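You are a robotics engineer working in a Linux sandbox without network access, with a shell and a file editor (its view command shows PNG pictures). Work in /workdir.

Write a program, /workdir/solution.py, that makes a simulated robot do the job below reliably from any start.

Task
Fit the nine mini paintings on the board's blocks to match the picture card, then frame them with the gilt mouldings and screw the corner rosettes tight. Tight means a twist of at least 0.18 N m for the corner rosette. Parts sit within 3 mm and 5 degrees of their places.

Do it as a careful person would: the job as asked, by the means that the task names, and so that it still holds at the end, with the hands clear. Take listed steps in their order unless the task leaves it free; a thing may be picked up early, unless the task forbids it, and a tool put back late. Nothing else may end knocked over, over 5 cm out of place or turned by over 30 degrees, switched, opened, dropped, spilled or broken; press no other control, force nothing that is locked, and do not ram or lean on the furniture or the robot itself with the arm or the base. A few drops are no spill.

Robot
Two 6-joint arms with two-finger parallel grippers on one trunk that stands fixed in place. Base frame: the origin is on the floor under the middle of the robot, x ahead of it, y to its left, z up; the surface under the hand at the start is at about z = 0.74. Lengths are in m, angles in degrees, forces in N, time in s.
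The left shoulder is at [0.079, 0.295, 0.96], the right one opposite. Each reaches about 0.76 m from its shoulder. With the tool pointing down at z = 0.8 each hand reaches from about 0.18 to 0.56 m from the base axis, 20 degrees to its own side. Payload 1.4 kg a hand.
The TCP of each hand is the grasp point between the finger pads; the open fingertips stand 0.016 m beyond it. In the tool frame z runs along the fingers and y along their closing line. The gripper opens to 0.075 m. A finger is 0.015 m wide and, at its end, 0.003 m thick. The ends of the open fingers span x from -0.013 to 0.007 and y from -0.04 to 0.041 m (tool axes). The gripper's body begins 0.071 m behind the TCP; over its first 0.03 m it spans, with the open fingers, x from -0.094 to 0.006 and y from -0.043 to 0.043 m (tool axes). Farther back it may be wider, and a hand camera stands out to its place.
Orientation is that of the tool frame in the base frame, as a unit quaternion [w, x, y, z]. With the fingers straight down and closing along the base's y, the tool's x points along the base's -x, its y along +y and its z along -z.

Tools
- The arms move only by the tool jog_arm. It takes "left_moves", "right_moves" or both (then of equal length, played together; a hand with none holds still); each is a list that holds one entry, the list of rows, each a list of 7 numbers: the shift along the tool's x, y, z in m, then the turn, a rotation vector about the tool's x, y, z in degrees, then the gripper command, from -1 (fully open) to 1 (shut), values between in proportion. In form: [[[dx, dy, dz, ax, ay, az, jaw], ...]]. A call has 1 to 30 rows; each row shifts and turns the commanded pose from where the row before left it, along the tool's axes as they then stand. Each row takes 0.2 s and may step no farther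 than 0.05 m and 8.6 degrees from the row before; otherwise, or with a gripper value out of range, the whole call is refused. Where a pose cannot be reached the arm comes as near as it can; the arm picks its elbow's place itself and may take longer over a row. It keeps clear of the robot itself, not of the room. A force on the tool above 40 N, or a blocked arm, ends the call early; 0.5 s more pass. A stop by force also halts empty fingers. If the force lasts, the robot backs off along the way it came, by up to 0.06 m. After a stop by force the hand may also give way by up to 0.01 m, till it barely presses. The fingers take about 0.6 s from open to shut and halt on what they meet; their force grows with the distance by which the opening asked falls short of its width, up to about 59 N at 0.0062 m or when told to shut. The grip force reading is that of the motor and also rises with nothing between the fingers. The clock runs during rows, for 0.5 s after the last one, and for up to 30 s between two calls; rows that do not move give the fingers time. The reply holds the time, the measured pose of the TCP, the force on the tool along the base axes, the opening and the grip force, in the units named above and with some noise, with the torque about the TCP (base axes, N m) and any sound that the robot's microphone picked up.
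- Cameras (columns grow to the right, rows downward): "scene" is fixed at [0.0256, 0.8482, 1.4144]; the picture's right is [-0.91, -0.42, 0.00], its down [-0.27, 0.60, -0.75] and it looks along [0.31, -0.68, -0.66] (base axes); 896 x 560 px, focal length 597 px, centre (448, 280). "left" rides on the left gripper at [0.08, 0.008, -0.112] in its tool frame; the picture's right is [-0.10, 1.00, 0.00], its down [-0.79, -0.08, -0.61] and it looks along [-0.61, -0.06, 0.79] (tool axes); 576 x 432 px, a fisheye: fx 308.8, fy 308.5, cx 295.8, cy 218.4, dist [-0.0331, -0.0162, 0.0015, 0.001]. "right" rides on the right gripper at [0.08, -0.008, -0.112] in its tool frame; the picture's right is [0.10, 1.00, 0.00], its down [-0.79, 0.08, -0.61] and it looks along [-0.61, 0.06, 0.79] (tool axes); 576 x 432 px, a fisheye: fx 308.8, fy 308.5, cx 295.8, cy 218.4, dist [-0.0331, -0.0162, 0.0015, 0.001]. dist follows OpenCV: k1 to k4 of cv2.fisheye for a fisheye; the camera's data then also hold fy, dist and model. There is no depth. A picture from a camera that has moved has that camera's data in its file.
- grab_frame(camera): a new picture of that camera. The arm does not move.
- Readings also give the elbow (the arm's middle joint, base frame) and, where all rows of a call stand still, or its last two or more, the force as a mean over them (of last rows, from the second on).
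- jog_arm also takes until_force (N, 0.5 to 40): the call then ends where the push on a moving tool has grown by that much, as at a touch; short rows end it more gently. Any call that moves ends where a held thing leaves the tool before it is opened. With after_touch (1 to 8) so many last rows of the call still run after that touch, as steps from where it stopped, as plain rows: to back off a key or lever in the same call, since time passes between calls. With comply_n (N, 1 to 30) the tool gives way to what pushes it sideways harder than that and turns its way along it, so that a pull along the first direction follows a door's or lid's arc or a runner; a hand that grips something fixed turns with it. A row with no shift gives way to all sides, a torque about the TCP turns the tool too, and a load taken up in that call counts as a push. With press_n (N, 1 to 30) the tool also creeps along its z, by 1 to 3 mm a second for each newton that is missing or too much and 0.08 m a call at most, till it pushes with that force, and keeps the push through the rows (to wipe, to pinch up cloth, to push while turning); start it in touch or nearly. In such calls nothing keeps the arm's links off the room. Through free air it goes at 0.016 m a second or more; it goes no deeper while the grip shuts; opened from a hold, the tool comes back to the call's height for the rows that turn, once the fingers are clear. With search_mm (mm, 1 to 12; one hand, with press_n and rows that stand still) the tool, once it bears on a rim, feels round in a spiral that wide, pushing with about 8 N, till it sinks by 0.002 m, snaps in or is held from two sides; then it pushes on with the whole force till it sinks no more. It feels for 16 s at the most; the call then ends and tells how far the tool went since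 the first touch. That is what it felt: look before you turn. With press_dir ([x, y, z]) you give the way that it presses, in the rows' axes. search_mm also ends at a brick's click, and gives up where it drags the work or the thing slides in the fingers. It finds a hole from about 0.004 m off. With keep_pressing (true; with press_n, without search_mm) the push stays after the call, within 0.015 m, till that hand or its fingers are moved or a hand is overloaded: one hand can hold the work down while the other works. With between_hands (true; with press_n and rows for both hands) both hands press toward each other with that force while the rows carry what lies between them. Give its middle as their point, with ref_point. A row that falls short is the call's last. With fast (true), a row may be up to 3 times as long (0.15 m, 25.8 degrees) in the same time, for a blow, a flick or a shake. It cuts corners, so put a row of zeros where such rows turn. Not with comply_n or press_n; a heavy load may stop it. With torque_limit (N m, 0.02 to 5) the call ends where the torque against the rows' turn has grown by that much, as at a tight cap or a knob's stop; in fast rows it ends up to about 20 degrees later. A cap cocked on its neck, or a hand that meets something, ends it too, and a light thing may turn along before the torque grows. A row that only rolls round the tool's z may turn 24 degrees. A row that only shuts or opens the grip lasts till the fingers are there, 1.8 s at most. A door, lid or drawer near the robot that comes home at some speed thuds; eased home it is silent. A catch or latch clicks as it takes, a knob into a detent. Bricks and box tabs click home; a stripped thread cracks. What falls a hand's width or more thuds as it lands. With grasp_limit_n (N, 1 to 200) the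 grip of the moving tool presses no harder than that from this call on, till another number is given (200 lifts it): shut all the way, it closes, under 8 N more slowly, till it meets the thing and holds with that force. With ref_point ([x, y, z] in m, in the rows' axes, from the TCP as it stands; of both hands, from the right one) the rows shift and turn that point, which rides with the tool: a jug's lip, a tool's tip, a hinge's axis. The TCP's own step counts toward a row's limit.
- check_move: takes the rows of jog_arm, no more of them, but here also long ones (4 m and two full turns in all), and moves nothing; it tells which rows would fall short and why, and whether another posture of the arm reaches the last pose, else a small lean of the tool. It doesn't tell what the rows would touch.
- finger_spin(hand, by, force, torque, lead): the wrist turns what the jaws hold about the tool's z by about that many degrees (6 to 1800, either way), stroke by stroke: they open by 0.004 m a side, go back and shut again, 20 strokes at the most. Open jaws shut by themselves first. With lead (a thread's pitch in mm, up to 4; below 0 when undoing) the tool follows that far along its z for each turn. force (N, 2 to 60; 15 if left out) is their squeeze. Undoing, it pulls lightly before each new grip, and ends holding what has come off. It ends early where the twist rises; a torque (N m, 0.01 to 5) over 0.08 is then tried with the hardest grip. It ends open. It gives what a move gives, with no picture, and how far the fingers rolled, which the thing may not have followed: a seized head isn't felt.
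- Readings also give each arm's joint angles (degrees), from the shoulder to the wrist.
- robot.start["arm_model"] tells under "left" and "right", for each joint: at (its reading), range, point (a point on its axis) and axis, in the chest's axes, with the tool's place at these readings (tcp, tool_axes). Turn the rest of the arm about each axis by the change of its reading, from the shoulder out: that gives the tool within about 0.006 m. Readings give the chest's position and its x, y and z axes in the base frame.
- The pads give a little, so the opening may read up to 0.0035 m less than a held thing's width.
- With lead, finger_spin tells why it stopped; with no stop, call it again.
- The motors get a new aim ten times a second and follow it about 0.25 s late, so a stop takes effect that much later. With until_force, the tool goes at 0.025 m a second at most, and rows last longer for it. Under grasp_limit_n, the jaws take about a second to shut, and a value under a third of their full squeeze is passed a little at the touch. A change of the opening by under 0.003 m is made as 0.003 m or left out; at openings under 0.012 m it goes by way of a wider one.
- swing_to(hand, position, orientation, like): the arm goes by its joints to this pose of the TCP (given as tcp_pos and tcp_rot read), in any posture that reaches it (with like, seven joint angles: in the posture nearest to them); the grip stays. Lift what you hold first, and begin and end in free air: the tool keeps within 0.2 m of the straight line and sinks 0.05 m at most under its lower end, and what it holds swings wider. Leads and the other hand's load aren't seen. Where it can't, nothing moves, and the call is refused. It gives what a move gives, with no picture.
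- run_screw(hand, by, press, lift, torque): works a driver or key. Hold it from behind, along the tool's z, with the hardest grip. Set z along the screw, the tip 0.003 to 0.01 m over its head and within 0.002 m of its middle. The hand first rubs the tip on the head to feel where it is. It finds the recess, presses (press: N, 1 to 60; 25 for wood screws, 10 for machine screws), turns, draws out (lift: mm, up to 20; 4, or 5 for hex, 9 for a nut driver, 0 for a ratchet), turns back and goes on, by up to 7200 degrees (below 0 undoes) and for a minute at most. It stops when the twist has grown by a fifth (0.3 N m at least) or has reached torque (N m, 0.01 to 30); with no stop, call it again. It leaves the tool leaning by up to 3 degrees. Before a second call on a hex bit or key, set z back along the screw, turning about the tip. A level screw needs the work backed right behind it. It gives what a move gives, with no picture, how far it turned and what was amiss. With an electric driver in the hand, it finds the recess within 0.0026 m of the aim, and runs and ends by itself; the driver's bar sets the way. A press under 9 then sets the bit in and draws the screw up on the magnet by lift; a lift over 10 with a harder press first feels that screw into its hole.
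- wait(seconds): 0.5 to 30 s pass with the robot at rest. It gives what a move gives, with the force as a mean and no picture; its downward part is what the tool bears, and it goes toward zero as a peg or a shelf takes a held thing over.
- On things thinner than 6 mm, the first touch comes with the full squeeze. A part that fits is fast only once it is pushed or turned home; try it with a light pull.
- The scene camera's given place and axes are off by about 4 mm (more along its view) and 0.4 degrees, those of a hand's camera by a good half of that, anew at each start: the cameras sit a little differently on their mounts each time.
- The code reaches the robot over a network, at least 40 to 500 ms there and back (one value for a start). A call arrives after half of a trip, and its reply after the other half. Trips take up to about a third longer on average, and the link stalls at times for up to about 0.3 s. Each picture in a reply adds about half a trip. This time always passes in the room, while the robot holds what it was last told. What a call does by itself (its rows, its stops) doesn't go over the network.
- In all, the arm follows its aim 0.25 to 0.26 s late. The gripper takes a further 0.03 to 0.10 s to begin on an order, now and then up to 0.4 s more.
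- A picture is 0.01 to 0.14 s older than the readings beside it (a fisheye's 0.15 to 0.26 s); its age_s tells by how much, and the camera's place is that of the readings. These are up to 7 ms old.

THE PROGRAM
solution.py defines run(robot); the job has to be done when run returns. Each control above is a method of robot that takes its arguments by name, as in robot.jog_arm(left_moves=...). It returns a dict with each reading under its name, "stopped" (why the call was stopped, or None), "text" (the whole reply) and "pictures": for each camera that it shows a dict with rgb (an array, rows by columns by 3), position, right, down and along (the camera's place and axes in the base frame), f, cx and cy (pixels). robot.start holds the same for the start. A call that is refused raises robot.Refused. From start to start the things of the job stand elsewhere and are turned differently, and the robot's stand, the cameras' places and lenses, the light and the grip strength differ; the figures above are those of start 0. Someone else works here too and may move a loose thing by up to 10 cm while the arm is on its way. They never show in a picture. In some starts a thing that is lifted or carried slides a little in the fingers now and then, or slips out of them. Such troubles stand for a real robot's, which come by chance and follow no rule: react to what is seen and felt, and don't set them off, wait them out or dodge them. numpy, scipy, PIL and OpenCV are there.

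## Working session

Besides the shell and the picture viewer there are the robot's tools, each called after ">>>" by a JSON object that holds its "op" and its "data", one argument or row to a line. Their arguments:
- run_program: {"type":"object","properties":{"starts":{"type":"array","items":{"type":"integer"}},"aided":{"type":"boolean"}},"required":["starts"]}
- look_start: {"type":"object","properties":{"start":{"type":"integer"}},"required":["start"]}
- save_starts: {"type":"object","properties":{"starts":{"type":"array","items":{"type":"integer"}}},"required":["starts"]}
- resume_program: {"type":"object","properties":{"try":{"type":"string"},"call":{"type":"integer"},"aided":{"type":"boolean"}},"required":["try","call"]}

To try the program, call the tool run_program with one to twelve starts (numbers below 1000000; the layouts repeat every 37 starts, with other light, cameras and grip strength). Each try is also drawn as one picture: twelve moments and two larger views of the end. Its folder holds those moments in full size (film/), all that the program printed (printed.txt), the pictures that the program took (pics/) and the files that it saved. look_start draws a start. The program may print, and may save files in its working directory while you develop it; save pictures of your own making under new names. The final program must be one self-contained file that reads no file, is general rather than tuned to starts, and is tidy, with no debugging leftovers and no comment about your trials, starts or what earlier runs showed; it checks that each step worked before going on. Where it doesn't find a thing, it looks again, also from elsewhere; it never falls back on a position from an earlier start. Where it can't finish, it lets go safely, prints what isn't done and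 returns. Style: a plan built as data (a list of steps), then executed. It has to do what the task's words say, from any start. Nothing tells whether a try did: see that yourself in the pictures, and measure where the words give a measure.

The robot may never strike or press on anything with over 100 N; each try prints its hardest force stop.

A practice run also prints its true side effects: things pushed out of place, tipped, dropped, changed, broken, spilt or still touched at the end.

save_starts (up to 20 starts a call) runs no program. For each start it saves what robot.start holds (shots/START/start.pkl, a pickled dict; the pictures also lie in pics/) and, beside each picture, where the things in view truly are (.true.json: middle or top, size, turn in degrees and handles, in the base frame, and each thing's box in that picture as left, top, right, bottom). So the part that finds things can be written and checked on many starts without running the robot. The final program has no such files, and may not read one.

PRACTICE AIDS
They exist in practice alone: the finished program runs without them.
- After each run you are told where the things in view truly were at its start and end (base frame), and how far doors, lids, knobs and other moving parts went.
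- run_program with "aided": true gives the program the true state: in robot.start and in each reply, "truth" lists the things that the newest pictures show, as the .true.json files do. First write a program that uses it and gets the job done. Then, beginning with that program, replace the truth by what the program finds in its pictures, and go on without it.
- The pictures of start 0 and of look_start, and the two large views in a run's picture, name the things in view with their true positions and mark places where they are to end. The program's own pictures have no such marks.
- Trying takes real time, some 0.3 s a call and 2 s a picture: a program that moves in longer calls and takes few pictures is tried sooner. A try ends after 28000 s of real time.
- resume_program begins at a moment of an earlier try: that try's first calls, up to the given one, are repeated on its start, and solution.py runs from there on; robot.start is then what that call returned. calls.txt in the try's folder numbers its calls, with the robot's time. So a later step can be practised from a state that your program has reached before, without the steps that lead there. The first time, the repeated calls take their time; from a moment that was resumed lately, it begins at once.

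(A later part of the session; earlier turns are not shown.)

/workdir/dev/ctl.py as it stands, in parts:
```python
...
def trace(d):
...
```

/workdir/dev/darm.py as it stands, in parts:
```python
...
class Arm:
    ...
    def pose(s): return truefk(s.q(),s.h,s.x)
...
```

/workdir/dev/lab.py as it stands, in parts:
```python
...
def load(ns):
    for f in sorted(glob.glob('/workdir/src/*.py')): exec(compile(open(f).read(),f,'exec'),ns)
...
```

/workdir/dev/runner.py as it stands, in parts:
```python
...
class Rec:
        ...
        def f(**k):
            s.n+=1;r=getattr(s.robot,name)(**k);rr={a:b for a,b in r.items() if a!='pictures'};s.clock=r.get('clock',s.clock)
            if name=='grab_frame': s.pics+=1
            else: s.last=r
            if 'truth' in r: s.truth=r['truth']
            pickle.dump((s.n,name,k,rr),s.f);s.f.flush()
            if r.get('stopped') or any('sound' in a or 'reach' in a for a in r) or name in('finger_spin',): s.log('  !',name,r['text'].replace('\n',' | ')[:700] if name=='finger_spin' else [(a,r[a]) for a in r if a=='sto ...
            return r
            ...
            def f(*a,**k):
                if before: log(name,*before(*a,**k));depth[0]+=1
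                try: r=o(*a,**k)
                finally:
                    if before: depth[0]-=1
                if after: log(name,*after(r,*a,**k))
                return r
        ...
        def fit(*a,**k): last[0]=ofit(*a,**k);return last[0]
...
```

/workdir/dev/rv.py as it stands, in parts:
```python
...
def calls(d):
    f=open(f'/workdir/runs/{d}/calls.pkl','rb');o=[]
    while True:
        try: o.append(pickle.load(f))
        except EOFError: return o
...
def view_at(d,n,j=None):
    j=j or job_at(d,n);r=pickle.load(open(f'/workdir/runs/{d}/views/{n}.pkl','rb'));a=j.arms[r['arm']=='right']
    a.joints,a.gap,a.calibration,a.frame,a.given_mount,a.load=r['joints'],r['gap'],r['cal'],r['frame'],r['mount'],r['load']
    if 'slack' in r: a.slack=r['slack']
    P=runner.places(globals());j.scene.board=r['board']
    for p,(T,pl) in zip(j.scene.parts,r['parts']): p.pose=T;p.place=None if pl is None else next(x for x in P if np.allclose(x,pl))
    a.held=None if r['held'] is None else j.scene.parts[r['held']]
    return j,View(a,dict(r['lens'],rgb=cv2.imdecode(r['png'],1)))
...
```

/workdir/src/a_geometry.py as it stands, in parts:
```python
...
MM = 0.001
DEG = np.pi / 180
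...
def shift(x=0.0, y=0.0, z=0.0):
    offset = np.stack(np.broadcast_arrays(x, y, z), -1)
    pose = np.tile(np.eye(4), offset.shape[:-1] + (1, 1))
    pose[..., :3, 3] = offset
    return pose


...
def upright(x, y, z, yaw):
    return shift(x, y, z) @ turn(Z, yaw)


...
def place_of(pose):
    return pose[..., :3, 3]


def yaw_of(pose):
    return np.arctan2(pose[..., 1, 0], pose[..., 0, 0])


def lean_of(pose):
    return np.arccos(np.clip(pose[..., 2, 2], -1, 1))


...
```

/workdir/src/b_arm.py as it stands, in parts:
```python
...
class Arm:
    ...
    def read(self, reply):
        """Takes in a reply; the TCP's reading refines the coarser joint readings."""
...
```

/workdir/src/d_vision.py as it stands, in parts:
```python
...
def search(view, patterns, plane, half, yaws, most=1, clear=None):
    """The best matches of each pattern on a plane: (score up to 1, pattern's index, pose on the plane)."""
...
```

```bash
cd /workdir; for d in 27 20 9; do echo == $d; awk '/lay moulding 1/{exit} {print}' runs/019_start$d/trace.txt | grep -B3 "SETBACK" | grep -v "^--" | cut -c1-170 | grep -v "=====" ; done; python - <<'EOF'
import sys;sys.path.insert(0,'dev')
from rv import *
for d,ns in(('019_start6',(100,101,102,117,118,119)),):
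    for n,name,k,r in calls(d):
        if n in ns: print(n,name,r['left_tcp_pos'],r['left_tcp_rot'],r['left_gripper_width'],r['left_gripper_force'],r['left_wrist_force'],len(k.get('left_moves',[[]])[0]))
EOF
```

```text
== 27
 110  198.2  take left painting 0 from (0.647 0.361 0.742 h-35 t30) to (0.447 0.067 0.760 h-89 t30) final e1.3
 112  202.3    sight painting FAIL [15.  -7.5  0.3  0.1 -0.   0.4] n44 s0.35
 112  202.3    sight painting FAIL [-8.8  4.2 -0.6 -0.2 -0.2 -3.9] n25 s0.17
 112  202.3  SETBACK Setback('the painting is not where it was')
 255  396.1  take left painting 6 from (0.631 0.260 0.756 h9 t30) to (0.569 0.267 0.743 h-88 t30) stage e1.9
 257  400.2    sight painting FAIL [-1.3 13.7  0.8 -1.1  1.1 -0.5] n44 s0.35
 257  400.2    sight painting OK [-1.1 -2.7 -1.2 -0.9 -0.4 -0.3] n136 s0.91
 257  400.2  SETBACK Setback('the painting is not where it was')
 307  467.6  take left painting 0 from (0.648 0.358 0.744 h-35 t30) to (0.447 0.067 0.760 h-89 t30) final e1.6
 309  472.1    sight painting FAIL [-0.1  5.3  1.3  0.   0.  -0.4] n58 s0.46
 309  472.1    sight painting OK [-0.3 -8.9  5.5 -1.3 -0.1  0. ] n149 s0.99
 309  472.1  SETBACK Setback('the painting is not where it was')
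 313  479.2  take left painting 6 from (0.625 0.259 0.750 h9 t30) to (0.569 0.288 0.743 h-66 t30) stage e2.0
 315  481.2    sight painting FAIL [ 2.5 -5.9 -0.   1.   0.5 -0.4] n23 s0.18
 315  481.2    sight painting FAIL [-2.3 -7.1  0.6  0.1  0.2  6.4] n33 s0.22
 315  481.2  SETBACK Setback('the painting is not where it was')
 339  515.2   see_work [-0.4 -0.8 -0.1 -0.4  0.  -0. ] board [381.5   1.  740.6   0.9] n447 s0.73 F [-0.6  1.2  0.8]
 339  515.2  steer True
 343  520.4   sight painting OK [ 2.8 -0.4  3.  -1.7  0.1 -2.4] n92 s0.74
 343  520.4  SETBACK Setback('the painting does not sit in its place')
 356  537.5   see_load [-0.2 -0.1 -1.2] p9.0 True n73 s0.85
 356  537.5  lay_down (0.453 0.180 0.740 h-95 t0)
 358  539.7   see_load [-0.3 -0.1 -1.5] p9.5 True n81 s0.94
 360  543.3  SETBACK Setback('the spot on the table is not free')
== 20
  62   96.9  take left painting 7 from (0.483 0.016 0.742 h6 t20) to (0.536 0.196 0.743 h-78 t20) final e0.3
  65  136.4    sight painting FAIL [ 7.7 -1.2  0.1 -0.  -0.   5.8] n28 s0.22
  65  136.4  SETBACK Setback('the painting is not where it was')
 119  223.4  slide_board (0.288 0.099 0.740 h-8 t0) (0.390 -0.020 0.740 h0 t0)
 127  236.3   close_on [-1.4 -0.8  0.4 -0.3  0.2  0.4] gap 0.0287
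 128  239.2     ! jog_arm [('stopped', 'stopped in row 11 (left hand): the held thing left the tool; the commanded pose is now the measured one')]
 128  239.2  SETBACK Setback('stopped in row 11 (left hand): the held thing left the tool; the commanded pose is now the measured one')
 132  244.8  slide_board (0.288 0.100 0.739 h-8 t-0) (0.390 -0.020 0.740 h0 t0)
 134  253.4     ! jog_arm [('stopped', None), ('right hand out of reach, approached as far as the arm can', 'row 16 (row 16: joint 4 at its end (1 is at the shoulder); sh
 134  253.4  SETBACK Setback('right hand out of reach, approached as far as the arm can')
 138  258.3  slide_board (0.288 0.100 0.739 h-8 t-0) (0.390 -0.020 0.740 h0 t0)
 146  275.3   close_on [ 0.7  0.8  0.1 -0.2  0.2  0.1] gap 0.0287
 147  278.9     ! jog_arm [('stopped', 'stopped in row 13 (left hand): the held thing left the tool; the commanded pose is now the measured one')]
 147  278.9  SETBACK Setback('stopped in row 13 (left hand): the held thing left the tool; the commanded pose is now the measured one')
 151  284.4  slide_board (0.295 0.090 0.740 h-5 t-0) (0.390 -0.020 0.740 h0 t0)
 154  295.0  SETBACK Setback('the board has been moved')
 373  600.8   close_on [ 0.3 -0.2  0.6  0.1  0.1 -0.1] gap 0.049
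 375  602.7   see_load [ 0.3  0.  -2.8] p9.8 True n87 s1.00
 376  605.1    ! jog_arm [('stopped', 'stopped in row 7 (left hand): the held thing left the tool; the commanded pose is now the measured one')]
 376  605.1  SETBACK Setback('stopped in row 7 (left hand): the held thing left the tool; the commanded pose is now the measured one')
== 9
 374  467.8  take left painting 8 from (0.602 0.182 0.741 h-19 t20) to (0.331 -0.087 0.759 h-89 t20) final e0.3
 376  471.2    sight painting FAIL [ 8.2  0.5 -0.4  0.1  0.1  0.3] n51 s0.41
 376  471.2  SETBACK Setback('the painting is not where it was')
100 jog_arm [0.425, 0.0866, 0.7737] [0.099, 0.123, 0.987, -0.017] 0.0286 50.9 [-0.7, 1.4, 1.9] 2
101 jog_arm [0.3908, 0.0051, 0.7765] [0.107, 0.026, 0.994, 0.014] 0.0 30.2 [0.2, -0.2, 0.6] 18
102 wait [0.3906, 0.0049, 0.7764] [0.107, 0.026, 0.994, 0.013] 0.0 30.1 [0.5, 0.5, 0.5] 0
117 jog_arm [0.41, 0.0524, 0.7758] [0.188, 0.055, 0.98, -0.027] 0.0286 51.1 [0.0, 1.8, 2.6] 2
118 jog_arm [0.3783, -0.0268, 0.782] [0.196, -0.029, 0.98, -0.01] 0.0 36.3 [0.3, 0.7, 1.5] 13
119 wait [0.3785, -0.0261, 0.7826] [0.195, -0.03, 0.98, -0.01] 0.0 36.5 [0.0, 0.1, 0.1] 0
```

```bash
cd /workdir/dev; cat > t23.py <<'EOF'
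from rv import *
import re
for d in sys.argv[1:]:
    C={n:(name,k,r) for n,name,k,r in calls(d)};L=open(f'/workdir/runs/{d}/trace.txt').read().split('\n');print(d);print('\n'.join(l[:150] for l in L if 'get_to_know' in l))
    for l,m in zip(L,L[1:]):
        g=re.search(r'take (\w+) painting (\d+)',l)
        if g and 'sight painting' in m:
            n=int(m.split()[0]);j,v=view_at(d,n);p=j.scene.parts[int(g[2])];T=[t for t in C[n][2]['truth'] if 'painting' in t['name']]
            if not T: continue
            t=min(T,key=lambda t:norm(np.array(t['middle'])[:2]-p.pose[:2,3]));G=upright(*t['middle'][:2],t['middle'][2]-.006,yaw_of(p.pose))
            sc,_,P=search(v,[p.pattern],G@shift(z=.01),(.04,.04),[0])[0];f=fit(v,p.shape,P@shift(z=-.01),(4*MM,6*MM,2*DEG,3*DEG));f=fit(v,p.shape,f.pose,(2*MM,5*MM,2*DEG,2*DEG))
            print(n,g[1][0],'q',(v.joints/DEG).round(),'err',(place_of(f.pose)-place_of(G))/MM,'lean %.1f'%(lean_of(f.pose)/DEG),'s%.2f sc%.2f'%(f.support,sc))
EOF
python - <<'EOF'
import sys;sys.path.insert(0,'/workdir/dev')
from rv import *
print([r['truth'][0] for n,name,k,r in calls('019_start27') if name=='grab_frame'][20])
EOF
python t23.py 019_start27 019_start9 019_start20 2>&1 | cut -c1-150
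```

```text
{'name': 'mounting board', 'centre': [0.563, 0.078, 0.757], 'size': [0.254, 0.254, 0.034], 'yaw': -96.0, 'tilt': 0, 'foot_top_z': [0.74, 0.773]}
019_start27
  31   42.3  get_to_know left (0.546 0.073 0.740 h-6 t0) True [ 0.   0.6  0.9  3.2  1.  -0.4  0.  -0.   1.5 -0.3 -0.5  1.2 -1.1 -0.5  0.2  0.2 -0.3]
  62   87.7  get_to_know right (0.564 0.073 0.740 h-7 t0) True [ 0.1  0.8  0.8 -0.1  2.   1.  -0.   0.   4.4 -0.4 -0.9  1.8  2.  -0.1  0.   0.   0. ]
Traceback (most recent call last):
  File "/workdir/dev/t23.py", line 10, in <module>
    t=min(T,key=lambda t:norm(np.array(t['middle'])[:2]-p.pose[:2,3]));G=upright(*t['middle'][:2],t['middle'][2]-.006,yaw_of(p.pose))
  File "/workdir/dev/t23.py", line 10, in <lambda>
    t=min(T,key=lambda t:norm(np.array(t['middle'])[:2]-p.pose[:2,3]));G=upright(*t['middle'][:2],t['middle'][2]-.006,yaw_of(p.pose))
                                       ~^^^^^^^^^^
KeyError: 'middle'
```

```bash
cd /workdir/dev; sed -i "s/t\['middle'\]/t['centre']/g" t23.py; python t23.py 019_start27 019_start9 019_start20 019_start6 2>&1 | cut -c1-150
```

```text
019_start27
  31   42.3  get_to_know left (0.546 0.073 0.740 h-6 t0) True [ 0.   0.6  0.9  3.2  1.  -0.4  0.  -0.   1.5 -0.3 -0.5  1.2 -1.1 -0.5  0.2  0.2 -0.3]
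  62   87.7  get_to_know right (0.564 0.073 0.740 h-7 t0) True [ 0.1  0.8  0.8 -0.1  2.   1.  -0.   0.   4.4 -0.4 -0.9  1.8  2.  -0.1  0.   0.   0. ]
65 l q [-40.  27. 111.  28.  -4. -14.] err [-11.1  -2.1   0.4] lean 0.6 s0.97 sc0.43
112 l q [10. 67. 42. 45. 19. 40.] err [ 43.6 -23.1  -5.9] lean 0.4 s0.58 sc0.37
120 l q [  -4.    8.  137.   30.   -2. -107.] err [-10.8  -3.3   2.1] lean 0.3 s0.98 sc0.48
143 l q [27. 34. 99. 33. 16. 61.] err [-6.2 -5.5  0.7] lean 0.0 s0.98 sc0.70
175 l q [28. 56. 61. 40.  6. 21.] err [-4.  -4.3  0.6] lean 0.3 s0.98 sc0.77
199 l q [ 32.  22. 119.  25.  -2.  -1.] err [-7.5 -3.   0.8] lean 0.2 s1.00 sc0.67
219 l q [16. 64. 45. 59.  5. 40.] err [-0.2 -3.7  3. ] lean 0.2 s1.00 sc0.67
257 l q [ -5.  54.  65.  27.  -8. -12.] err [-6.4 -6.2  0.6] lean 0.2 s1.00 sc0.84
263 l q [ -7.  25. 115.  27.   2.  22.] err [-9.4 -2.5  1.2] lean 0.3 s0.99 sc0.64
283 l q [ 2. 43. 86. 38.  2. 18.] err [-7.5 -4.9  0.2] lean 0.3 s1.00 sc0.65
309 l q [ 9. 67. 42. 44. 19. 40.] err [ 3.6 -4.8  7.8] lean 1.5 s0.94 sc0.47
315 l q [ -6.  54.  65.  27.  -8. -12.] err [-14.1  -2.5  -5.4] lean 1.2 s1.00 sc0.85
321 l q [10. 64. 49. 40. 19. 40.] err [-3.6 -7.6  0.4] lean 0.4 s0.93 sc0.58
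349 l q [-33.  45.  76.  49.   8.  58.] err [22.4 26.4 -7.4] lean 3.8 s0.52 sc0.25
374 l q [ -5.  61.  54.  42.  -6. -12.] err [-5.9 -4.7  1. ] lean 0.1 s1.00 sc0.85
394 l q [ -1.  54.  63.  57. -11. -86.] err [-6.1 -4.9  0.6] lean 0.4 s1.00 sc0.80
415 l q [-15.  37.  94.  39.  18.  75.] err [-9.3 -4.4  0.2] lean 0.2 s0.98 sc0.45
019_start9
  31   36.4  get_to_know left (0.431 -0.013 0.740 h-1 t0) True [-0.   0.8  0.3  4.1  0.6 -0.5 -0.  -0.  -0.2  0.3 -0.6 -0.1 -0.1 -2.5  0.1  0.2 -0.3]
  62   80.6  get_to_know right (0.446 -0.006 0.740 h-0 t0) True [-0.   0.8  0.4 -0.3 -2.4 -2.7  0.  -0.   2.2 -0.4 -1.  -1.3  0.4  2.5  0.1  0.1  0. ]
77 l q [-1. 60. 53. 54.  5. 33.] err [-10.8   1.5   0.7] lean 0.2 s0.92 sc0.62
99 l q [ -2.  12. 133.  11.  -2.  -4.] err [-13.    1.8   1.2] lean 0.2 s0.97 sc0.66
131 l q [ 30.  25. 118.   5.  12.  24.] err [-12.3   3.5   1.3] lean 0.4 s1.00 sc0.72
185 l q [-1. 60. 55. 30. -2. -4.] err [-8.9  0.5  0.6] lean 0.4 s0.98 sc0.81
219 l q [ 5. 38. 94. 37.  8. 52.] err [-12.9   2.3  -0.2] lean 0.4 s0.99 sc0.71
242 l q [-25.  67.  47.  22.   8.   9.] err [-9.7 -0.4  0.5] lean 0.1 s1.00 sc0.77
261 l q [-24.  33. 101.  34. -18. -68.] err [-12.1   2.   -0.1] lean 0.1 s1.00 sc0.74
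285 l q [11. 59. 58. 28. -1. -1.] err [-10.5   2.1   0.6] lean 0.2 s1.00 sc0.83
303 l q [ 14.  62.  50.  59.  -9. -56.] err [-9.1  3.9  0.7] lean 0.2 s1.00 sc0.86
355 l q [-13.  51.  69.  54. -10. -85.] err [-11.3   2.    0.1] lean 0.4 s0.99 sc0.74
376 l q [-12.  63.  47.  44.   3.   7.] err [-1.6 -1.   7.6] lean 1.0 s1.00 sc0.69
382 l q [-13.  67.  38.  50.   2.   6.] err [-3.9 -0.6  2.6] lean 0.4 s1.00 sc0.73
019_start20
  31   46.3  get_to_know left (0.292 0.102 0.740 h-7 t0) True [ 0.1  0.4  0.5  0.6 -1.2  4.   0.   0.   0.7 -0.  -0.8 -1.9  4.   4.5 -0.1  0.1  0.2]
  62   96.9  get_to_know right (0.284 0.097 0.740 h-8 t0) True [ 0.1  0.3  0.1  2.8  0.4  3.1 -0.   0.  -1.3 -0.4 -0.7 -1.2 -1.9 -2.3  0.   0.1  0. ]
65 l q [-35.  54.  65.  44. -11. -44.] err [-4.9  3.5  0.8] lean 0.4 s1.00 sc0.68
72 r q [ 25.  62.  50.  65.  -1. 100.] err [-6.   4.5  1.9] lean 0.3 s1.00 sc0.75
176 l q [  1.   7. 142.  22.   6.  22.] err [-8.5  4.1  1.1] lean 0.2 s0.87 sc0.52
200 l q [ 11.  61.  53.  46.  -2. -12.] err [-5.7  3.6  3.1] lean 0.5 s0.96 sc0.53
233 l q [ -1.  35. 102.  25.  26.  49.] err [-6.7  2.9  2.2] lean 0.4 s1.00 sc0.72
263 l q [ 59.  27. 114.  39.  11.  87.] err [-8.9  3.1  2.2] lean 0.4 s0.99 sc0.77
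302 l q [42. 48. 76. 45. -0. -9.] err [-7.6  4.8  2.6] lean 0.8 s1.00 sc0.68
324 l q [  6.  14. 132.  15.  -7. -28.] err [-7.1  4.4  1.1] lean 0.4 s1.00 sc0.71
365 l q [ 10.  46.  81.  46.  -6. -50.] err [-7.4  3.5  1.3] lean 0.6 s1.00 sc0.83
386 r q [ 1. 40. 88. 51.  9. 99.] err [-6.2  3.8  1.5] lean 0.3 s1.00 sc0.62
413 l q [ 41.  24. 116.  31.   7.  35.] err [-7.5  4.3  1.8] lean 0.2 s1.00 sc0.70
450 l q [ -9.  31. 107.  43.  -9. -98.] err [-7.5  3.8  0.7] lean 0.3 s1.00 sc0.85
019_start6
  31   52.0  get_to_know left (0.419 0.093 0.740 h-17 t0) True [ 0.   0.2  0.6  1.4  0.7  2.9  0.   0.   0.9  0.1 -0.5 -2.4  0.7  2.1  0.   0.1 -0.1]
  62  109.7  get_to_know right (0.431 0.090 0.740 h-17 t0) False [-0.   0.9 -0.6  0.2  1.  -1.3  0.  -0.  -1.5 -0.2 -0.7 -5.1  0.7  3.4 -0.2  0.3  0.1
130 l q [32. 42. 87. 40.  4. 28.] err [-1.1 -0.2  2.3] lean 0.3 s0.85 sc0.60
154 l q [14. 60. 56. 35. 14. 24.] err [-0.3 -2.6  2.3] lean 0.3 s1.00 sc0.74
171 l q [ 11.  63.  48.  51. -13. -40.] err [-0.4 -1.4  2.7] lean 0.2 s0.94 sc0.72
207 l q [  19.   46.   80.   55.  -11. -105.] err [-2.6 -1.4  0.3] lean 0.1 s0.98 sc0.78
250 l q [ 33.  20. 124.  35.  -1. 114.] err [-2.6  0.   1.2] lean 0.6 s0.99 sc0.77
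278 l q [  5.  -1. 147.  26.  -9. -58.] err [-3.6 -0.9  0.5] lean 0.5 s1.00 sc0.80
297 l q [  7.   3. 145.  23.  -7. -39.] err [-4.  -0.3  0.4] lean 0.2 s1.00 sc0.80
323 l q [ 13.  21. 122.  27.   2.  13.] err [-1.7 -2.1  0.3] lean 0.3 s1.00 sc0.85
347 l q [ 2. 52. 68. 52.  7. 50.] err [-2.  -2.3  0.8] lean 0.4 s1.00 sc0.78
373 l q [  1.  19. 126.  24.  -2.  -6.] err [-1.9 -0.7  0.3] lean 0.6 s1.00 sc0.82
```

```bash
cd /workdir/dev; cat > t24.py <<'EOF'
from rv import *
for d,ns in (('019_start27',(112,175,219,257,309,315,321,374,394)),('019_start9',(77,185,242,285,376,382))):
    C={n:(name,k,r) for n,name,k,r in calls(d)}
    for n in ns:
        j,v=view_at(d,n);a=v.arm;q=a.joints.copy();H=a.hand;a.read(C[n-1][2]);R=np.array(C[n-1][1]['left_moves'][0])
        print(d,n,C[n-1][0],len(R),'dq',np.round((q-a.joints)/DEG,2),'age',v.lens.get('age_s'),'last rows mm',np.round(norm(R[-6:,:3],axis=1)*1e3),'deg',np.round(norm(R[-6:,3:6],axis=1)),round(C[n-1][2]['clock']-C[n-2][2].get('clock',0),1))
EOF
python t24.py
```

```text
019_start27 112 jog_arm 13 dq [ 0.   0.  -0.1  0.2  0.   0. ] age 0.157 last rows mm [42. 42. 42. 41.  0.  0.] deg [3. 3. 3. 3. 0. 0.] 202.3
019_start27 175 jog_arm 16 dq [ 0.  0.  0. -0.  0.  0.] age 0.164 last rows mm [46. 45. 45. 44.  0.  0.] deg [1. 0. 0. 0. 0. 0.] 292.3
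019_start27 219 jog_arm 13 dq [ 0.   0.  -0.4  0.   0.   0. ] age 0.188 last rows mm [46. 46. 45. 45.  0.  0.] deg [6. 6. 6. 6. 0. 0.] 352.6
019_start27 257 jog_arm 12 dq [ 0.  0.  0. -0.  0.  0.] age 0.173 last rows mm [43. 41. 41. 41.  0.  0.] deg [3. 2. 2. 2. 0. 0.] 400.2
019_start27 309 jog_arm 14 dq [ 0.   0.  -0.2  0.1  0.   0. ] age 0.157 last rows mm [46. 45. 45. 44.  0.  0.] deg [5. 5. 5. 5. 0. 0.] 472.1
019_start27 315 jog_arm 5 dq [ 0.   0.   0.1 -0.1  0.   0. ] age 0.187 last rows mm [39. 38. 39.  0.  0.] deg [15. 15. 15.  0.  0.] 2.0
019_start27 321 jog_arm 5 dq [ 0.  0. -0.  0.  0.  0.] age 0.161 last rows mm [51. 39. 39.  0.  0.] deg [14. 14. 14.  0.  0.] 2.0
019_start27 374 jog_arm 9 dq [0. 0. 0. 0. 0. 0.] age 0.168 last rows mm [24. 23. 22. 23.  0.  0.] deg [14. 14. 14. 14.  0.  0.] 2.8
019_start27 394 jog_arm 15 dq [ 0.   0.  -0.1  0.1  0.  -0. ] age 0.158 last rows mm [1. 1. 1. 1. 0. 0.] deg [14. 14. 14. 14.  0.  0.] 3.9
019_start9 77 jog_arm 11 dq [ 0.  -0.   0.2 -0.1  0.   0. ] age 0.209 last rows mm [42. 42. 42. 42.  0.  0.] deg [4. 4. 4. 4. 0. 0.] 135.3
019_start9 185 jog_arm 12 dq [ 0.   0.   0.1 -0.1  0.   0. ] age 0.194 last rows mm [44. 44. 43. 43.  0.  0.] deg [1. 0. 0. 0. 0. 0.] 251.7
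019_start9 242 jog_arm 8 dq [ 0.  -0.   0.2 -0.2  0.   0. ] age 0.188 last rows mm [41. 41. 40. 39.  0.  0.] deg [10. 10. 10. 10.  0.  0.] 314.8
019_start9 285 jog_arm 15 dq [ 0.  -0.   0.2 -0.2  0.   0. ] age 0.213 last rows mm [43. 43. 43. 43.  0.  0.] deg [8. 8. 8. 8. 0. 0.] 366.9
019_start9 376 jog_arm 10 dq [ 0.   0.  -0.  -0.1  0.   0. ] age 0.205 last rows mm [43. 43. 43. 43.  0.  0.] deg [9. 9. 9. 9. 0. 0.] 471.2
019_start9 382 jog_arm 3 dq [ 0.  -0.2  0.5 -0.2  0.   0. ] age 0.21 last rows mm [29.  0.  0.] deg [2. 0. 0.] 1.4
```

```bash
cd /workdir/dev; python - <<'EOF'
from rv import *
for d in ('019_start20','019_start6','019_start27'):
    ks=sorted(int(f[:-4]) for f in os.listdir(f'/workdir/runs/{d}/ck') if f.endswith('pkl'))
    print(d)
    for k in ks[::4]:
        ck=pickle.load(open(f'/workdir/runs/{d}/ck/{k}.pkl','rb'));print(k,*[np.round(a['sag']/DEG,1) for a in ck['arms']])
for n,name,k,r in calls('019_start20'):
    if n==134: print(r['text'][:1500])
EOF
sed -n 1,30p t16.py
```

```text
019_start20
62 [-0.4  0.1 -0.6  0.5  0.1 -0.6] [ 0.3  0.5 -1.5  0.9 -0.   0.4]
132 [ 0.4 -0.1  0.2 -0.2  0.1  0.5] [-0.6  0.3 -0.4  0.2  0.1 -0.9]
151 [ 0.1  0.5 -0.5  0.1 -0.  -0. ] [-1.  -0.1  2.  -2.  -1.7 -0.9]
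198 [ 0.1 -0.5  0.4  0.5 -0.4  0.1] [-0.7  0.1  2.  -2.  -1.7  0.1]
322 [-0.1  0.5 -1.3  1.3 -0.2  0.1] [-0.7  0.1  2.  -2.  -1.7  0.1]
410 [-0.  -0.5 -0.4  0.7  0.   0.4] [ 0.8  0.2 -0.5 -1.9 -0.5  1.2]
508 [-0.  -0.2  0.3  0.3 -0.1 -0. ] [ 0.8 -0.1  2.  -2.  -2.   1.3]
560 [-0.  -0.1  0.3 -0.4 -0.3  0.1] [-0.2  0.1  2.  -2.  -1.7  0.2]
576 [ 0.5  0.1 -0.2 -0.3  0.1  0.6] [ 0.3 -0.1  0.5 -2.   0.6  1. ]
019_start6
62 [ 0.1 -0.  -0.  -0.   0.   0.1] [ 0.   0.3 -0.8  0.4 -0.1  0.2]
111 [-0.1 -0.3  0.1  0.1 -0.1  0.4] [ 0.3 -0.3  0.2 -0.  -0.1  0.3]
128 [-0.1  0.  -0.2  0.3 -0.1 -0. ] [ 0.3 -0.3  0.2 -0.  -0.1  0.3]
248 [ 0.2  0.1 -0.6  0.7  0.2  0.2] [ 0.3 -0.3  0.2 -0.  -0.1  0.3]
371 [-0.2 -0.6  0.1  0.3 -0.  -0.1] [ 0.3 -0.3  0.2 -0.  -0.1  0.3]
408 [ 0.1 -0.6  0.2  0.   0.2  0. ] [ 0.3 -0.3  0.2 -0.  -0.1  0.3]
019_start27
62 [ 0.1 -0.4 -0.7  0.4 -0.2 -0.2] [ 0.1  0.  -0.  -0.2  0.1  0.2]
118 [ 0.   0.3 -1.7  0.9  0.1 -0. ] [ 0.1  0.1 -0.3 -0.1 -0.1  0.2]
217 [-0.  -0.1 -0.1 -0.1  0.1  0.1] [ 0.1  0.1 -0.3 -0.1 -0.1  0.2]
281 [ 0.3  0.1 -0.3  0.2 -0.1  0. ] [ 0.1  0.1 -0.3 -0.1 -0.1  0.2]
315 [ 0.3 -0.4  0.9 -0.6 -0.2 -0.3] [ 0.1  0.1 -0.3 -0.1 -0.1  0.2]
372 [ 0.1  0.1 -0.3  0.4 -0.1  0.1] [ 0.1  0.1 -0.3 -0.1 -0.1  0.2]
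551 [ 0.2  0.1 -0.7  0.1  0.1 -0. ] [ 0.2 -0.4  0.  -0.2  0.1  0.1]
566 [ 0.3  0.  -0.7  0.3 -0.1  0.2] [ 0.2 -0.4 -0.7  0.7  0.1  0.2]
clock: 253.4
left_tcp_pos: [0.2099, 0.475, 0.993]
left_tcp_rot: [0.01, -0.415, 0.91, -0.002]
left_wrist_force: [-0.5, -0.4, -0.4]
left_ft_torque: [-0.01, 0.0, 0.01]
left_gripper_width: 0.0
left_gripper_force: 35.1
left_joint angles: [-49.8, -0.3, 0.0, 101.8, 77.6, 89.3, -0.7]
left_elbow: [0.0719, 0.3138, 1.224]
right_tcp_pos: [0.3163, 0.1385, 1.0005]
right_tcp_rot: [0.179, -0.661, 0.725, 0.073]
right_wrist_force: [0.3, -0.7, -0.5]
right_ft_torque: [0.05, -0.01, -0.03]
right_gripper_width: 0.0409
right_gripper_force: 0.1
right_joint angles: [61.2, 54.7, 0.0, 19.0, 84.0, 88.7, -23.2]
right_elbow: [0.1732, -0.0938, 1.112]
right hand out of reach, approached as far as the arm can: row 16 (row 16: joint 4 at its end (1 is at the shoulder); short by 0.008 m and 1.0 degrees)
right joints allow a turn about the tool's z of: [0.0, -90.0]
chest position: [0.0, 0.0, 0.9598]
chest axes: [[1.0, 0.0, 0.0], [0.0, 1.0, 0.0], [0.0, 0.0, 1.0]]
from rv import *
d,lo,hi=sys.argv[1],int(sys.argv[2]),int(sys.argv[3]);C=calls(d);j=job_at(d,lo);ks=sorted(int(f[:-4]) for f in os.listdir(f'/workdir/runs/{d}/ck') if f.endswith('pkl'));k0=max(x for x in ks if x<=lo)
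for n,name,k,r in C:
    if n<=k0 or n>hi or name!='jog_arm': continue
    a=j.arms['right_moves' in k];rows=np.array(k[a.name+'_moves'][0]);T=a.tcp_at(a.aim);q0=a.joints.copy();a0=a.aim.copy()
    for x in rows: T=T@motion(np.r_[x[:3],x[3:6]*DEG])
    a.aim=a.solve(a.base_error()@T@TCP_TO_HAND,limit=0)[0]+a.calibration[:6];a.read(r)
    if n>=lo: print(n,len(rows),'q',np.round(a.joints/DEG,1),'daim',(a.aim-a0)/DEG,'dq',(a.joints-q0)/DEG,'lag',(a.aim-a.joints)/DEG)
```

```bash
cd /workdir/dev; sed -n '/^ 319 /,/^ 360 /p' ../runs/019_start27/trace.txt | cut -c1-150; python rv.py 019_start27 339,343,349,358 2 1.2
```

```text
 319  489.8  ===== fit painting 1 real 594 cpu 96
 319  489.8  take left painting 0 from (0.640 0.362 0.738 h-34 t30) to (0.447 0.067 0.760 h-89 t30) final e1.7
 321  491.8    sight painting OK [10.4  1.2  0.4  0.1 -0.  -0.2] n114 s0.91
 330  503.6   close_on [ 2.  -0.1  1.7  0.1 -0.1 -0.3] gap 0.0489
 332  505.5   see_load [ -3.2  -0.  -10.6] p39.7 True n66 s0.77
 334  509.1  see_load [ -4.5   0.  -10.9] p40.2 True n60 s0.50
 334  509.1  see_work [ 1.7  1.6 35.4 -0.5  1.  -0.1] board [382.6   0.9 741.5   0.9] n611 s0.87 F [ 0.5 -1.  -0.3]
 337  512.5  see_load [ -4.4  -0.  -11.2] p40.2 True n46 s0.51
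 337  512.5  see_work [ 0.2  1.1 12.6  0.6 -0.3 -0.3] board [381.8   1.4 740.8   0.9] n496 s0.77 F [-0.2  0.   0.6]
 337  512.5  steer
 339  515.2   see_load [ -4.3  -0.  -11.4] p40.3 True n69 s0.68
 339  515.2   see_work [-0.4 -0.8 -0.1 -0.4  0.  -0. ] board [381.5   1.  740.6   0.9] n447 s0.73 F [-0.6  1.2  0.8]
 339  515.2  steer True
 343  520.4   sight painting OK [ 2.8 -0.4  3.  -1.7  0.1 -2.4] n92 s0.74
 343  520.4  SETBACK Setback('the painting does not sit in its place')
 343  520.4  ===== recover real 623 cpu 98
 347  525.8  ===== clear the board real 626 cpu 98
 347  525.8  take left painting 0 from (0.446 0.065 0.763 h-92 t10) to (0.453 0.179 0.743 h-95 t10) final e0.1
 349  527.8    sight painting OK [-10.6   1.4   1.5   1.4  -9.6   2.7] n100 s0.80
 354  535.5   close_on [ 0.4 -0.7 -1.4 -0.1 -0.1 -0.1] gap 0.0492
 356  537.5   see_load [-0.2 -0.1 -1.2] p9.0 True n73 s0.85
 356  537.5  lay_down (0.453 0.180 0.740 h-95 t0)
 358  539.7   see_load [-0.3 -0.1 -1.5] p9.5 True n81 s0.94
 360  543.3  SETBACK Setback('the spot on the table is not free')
```

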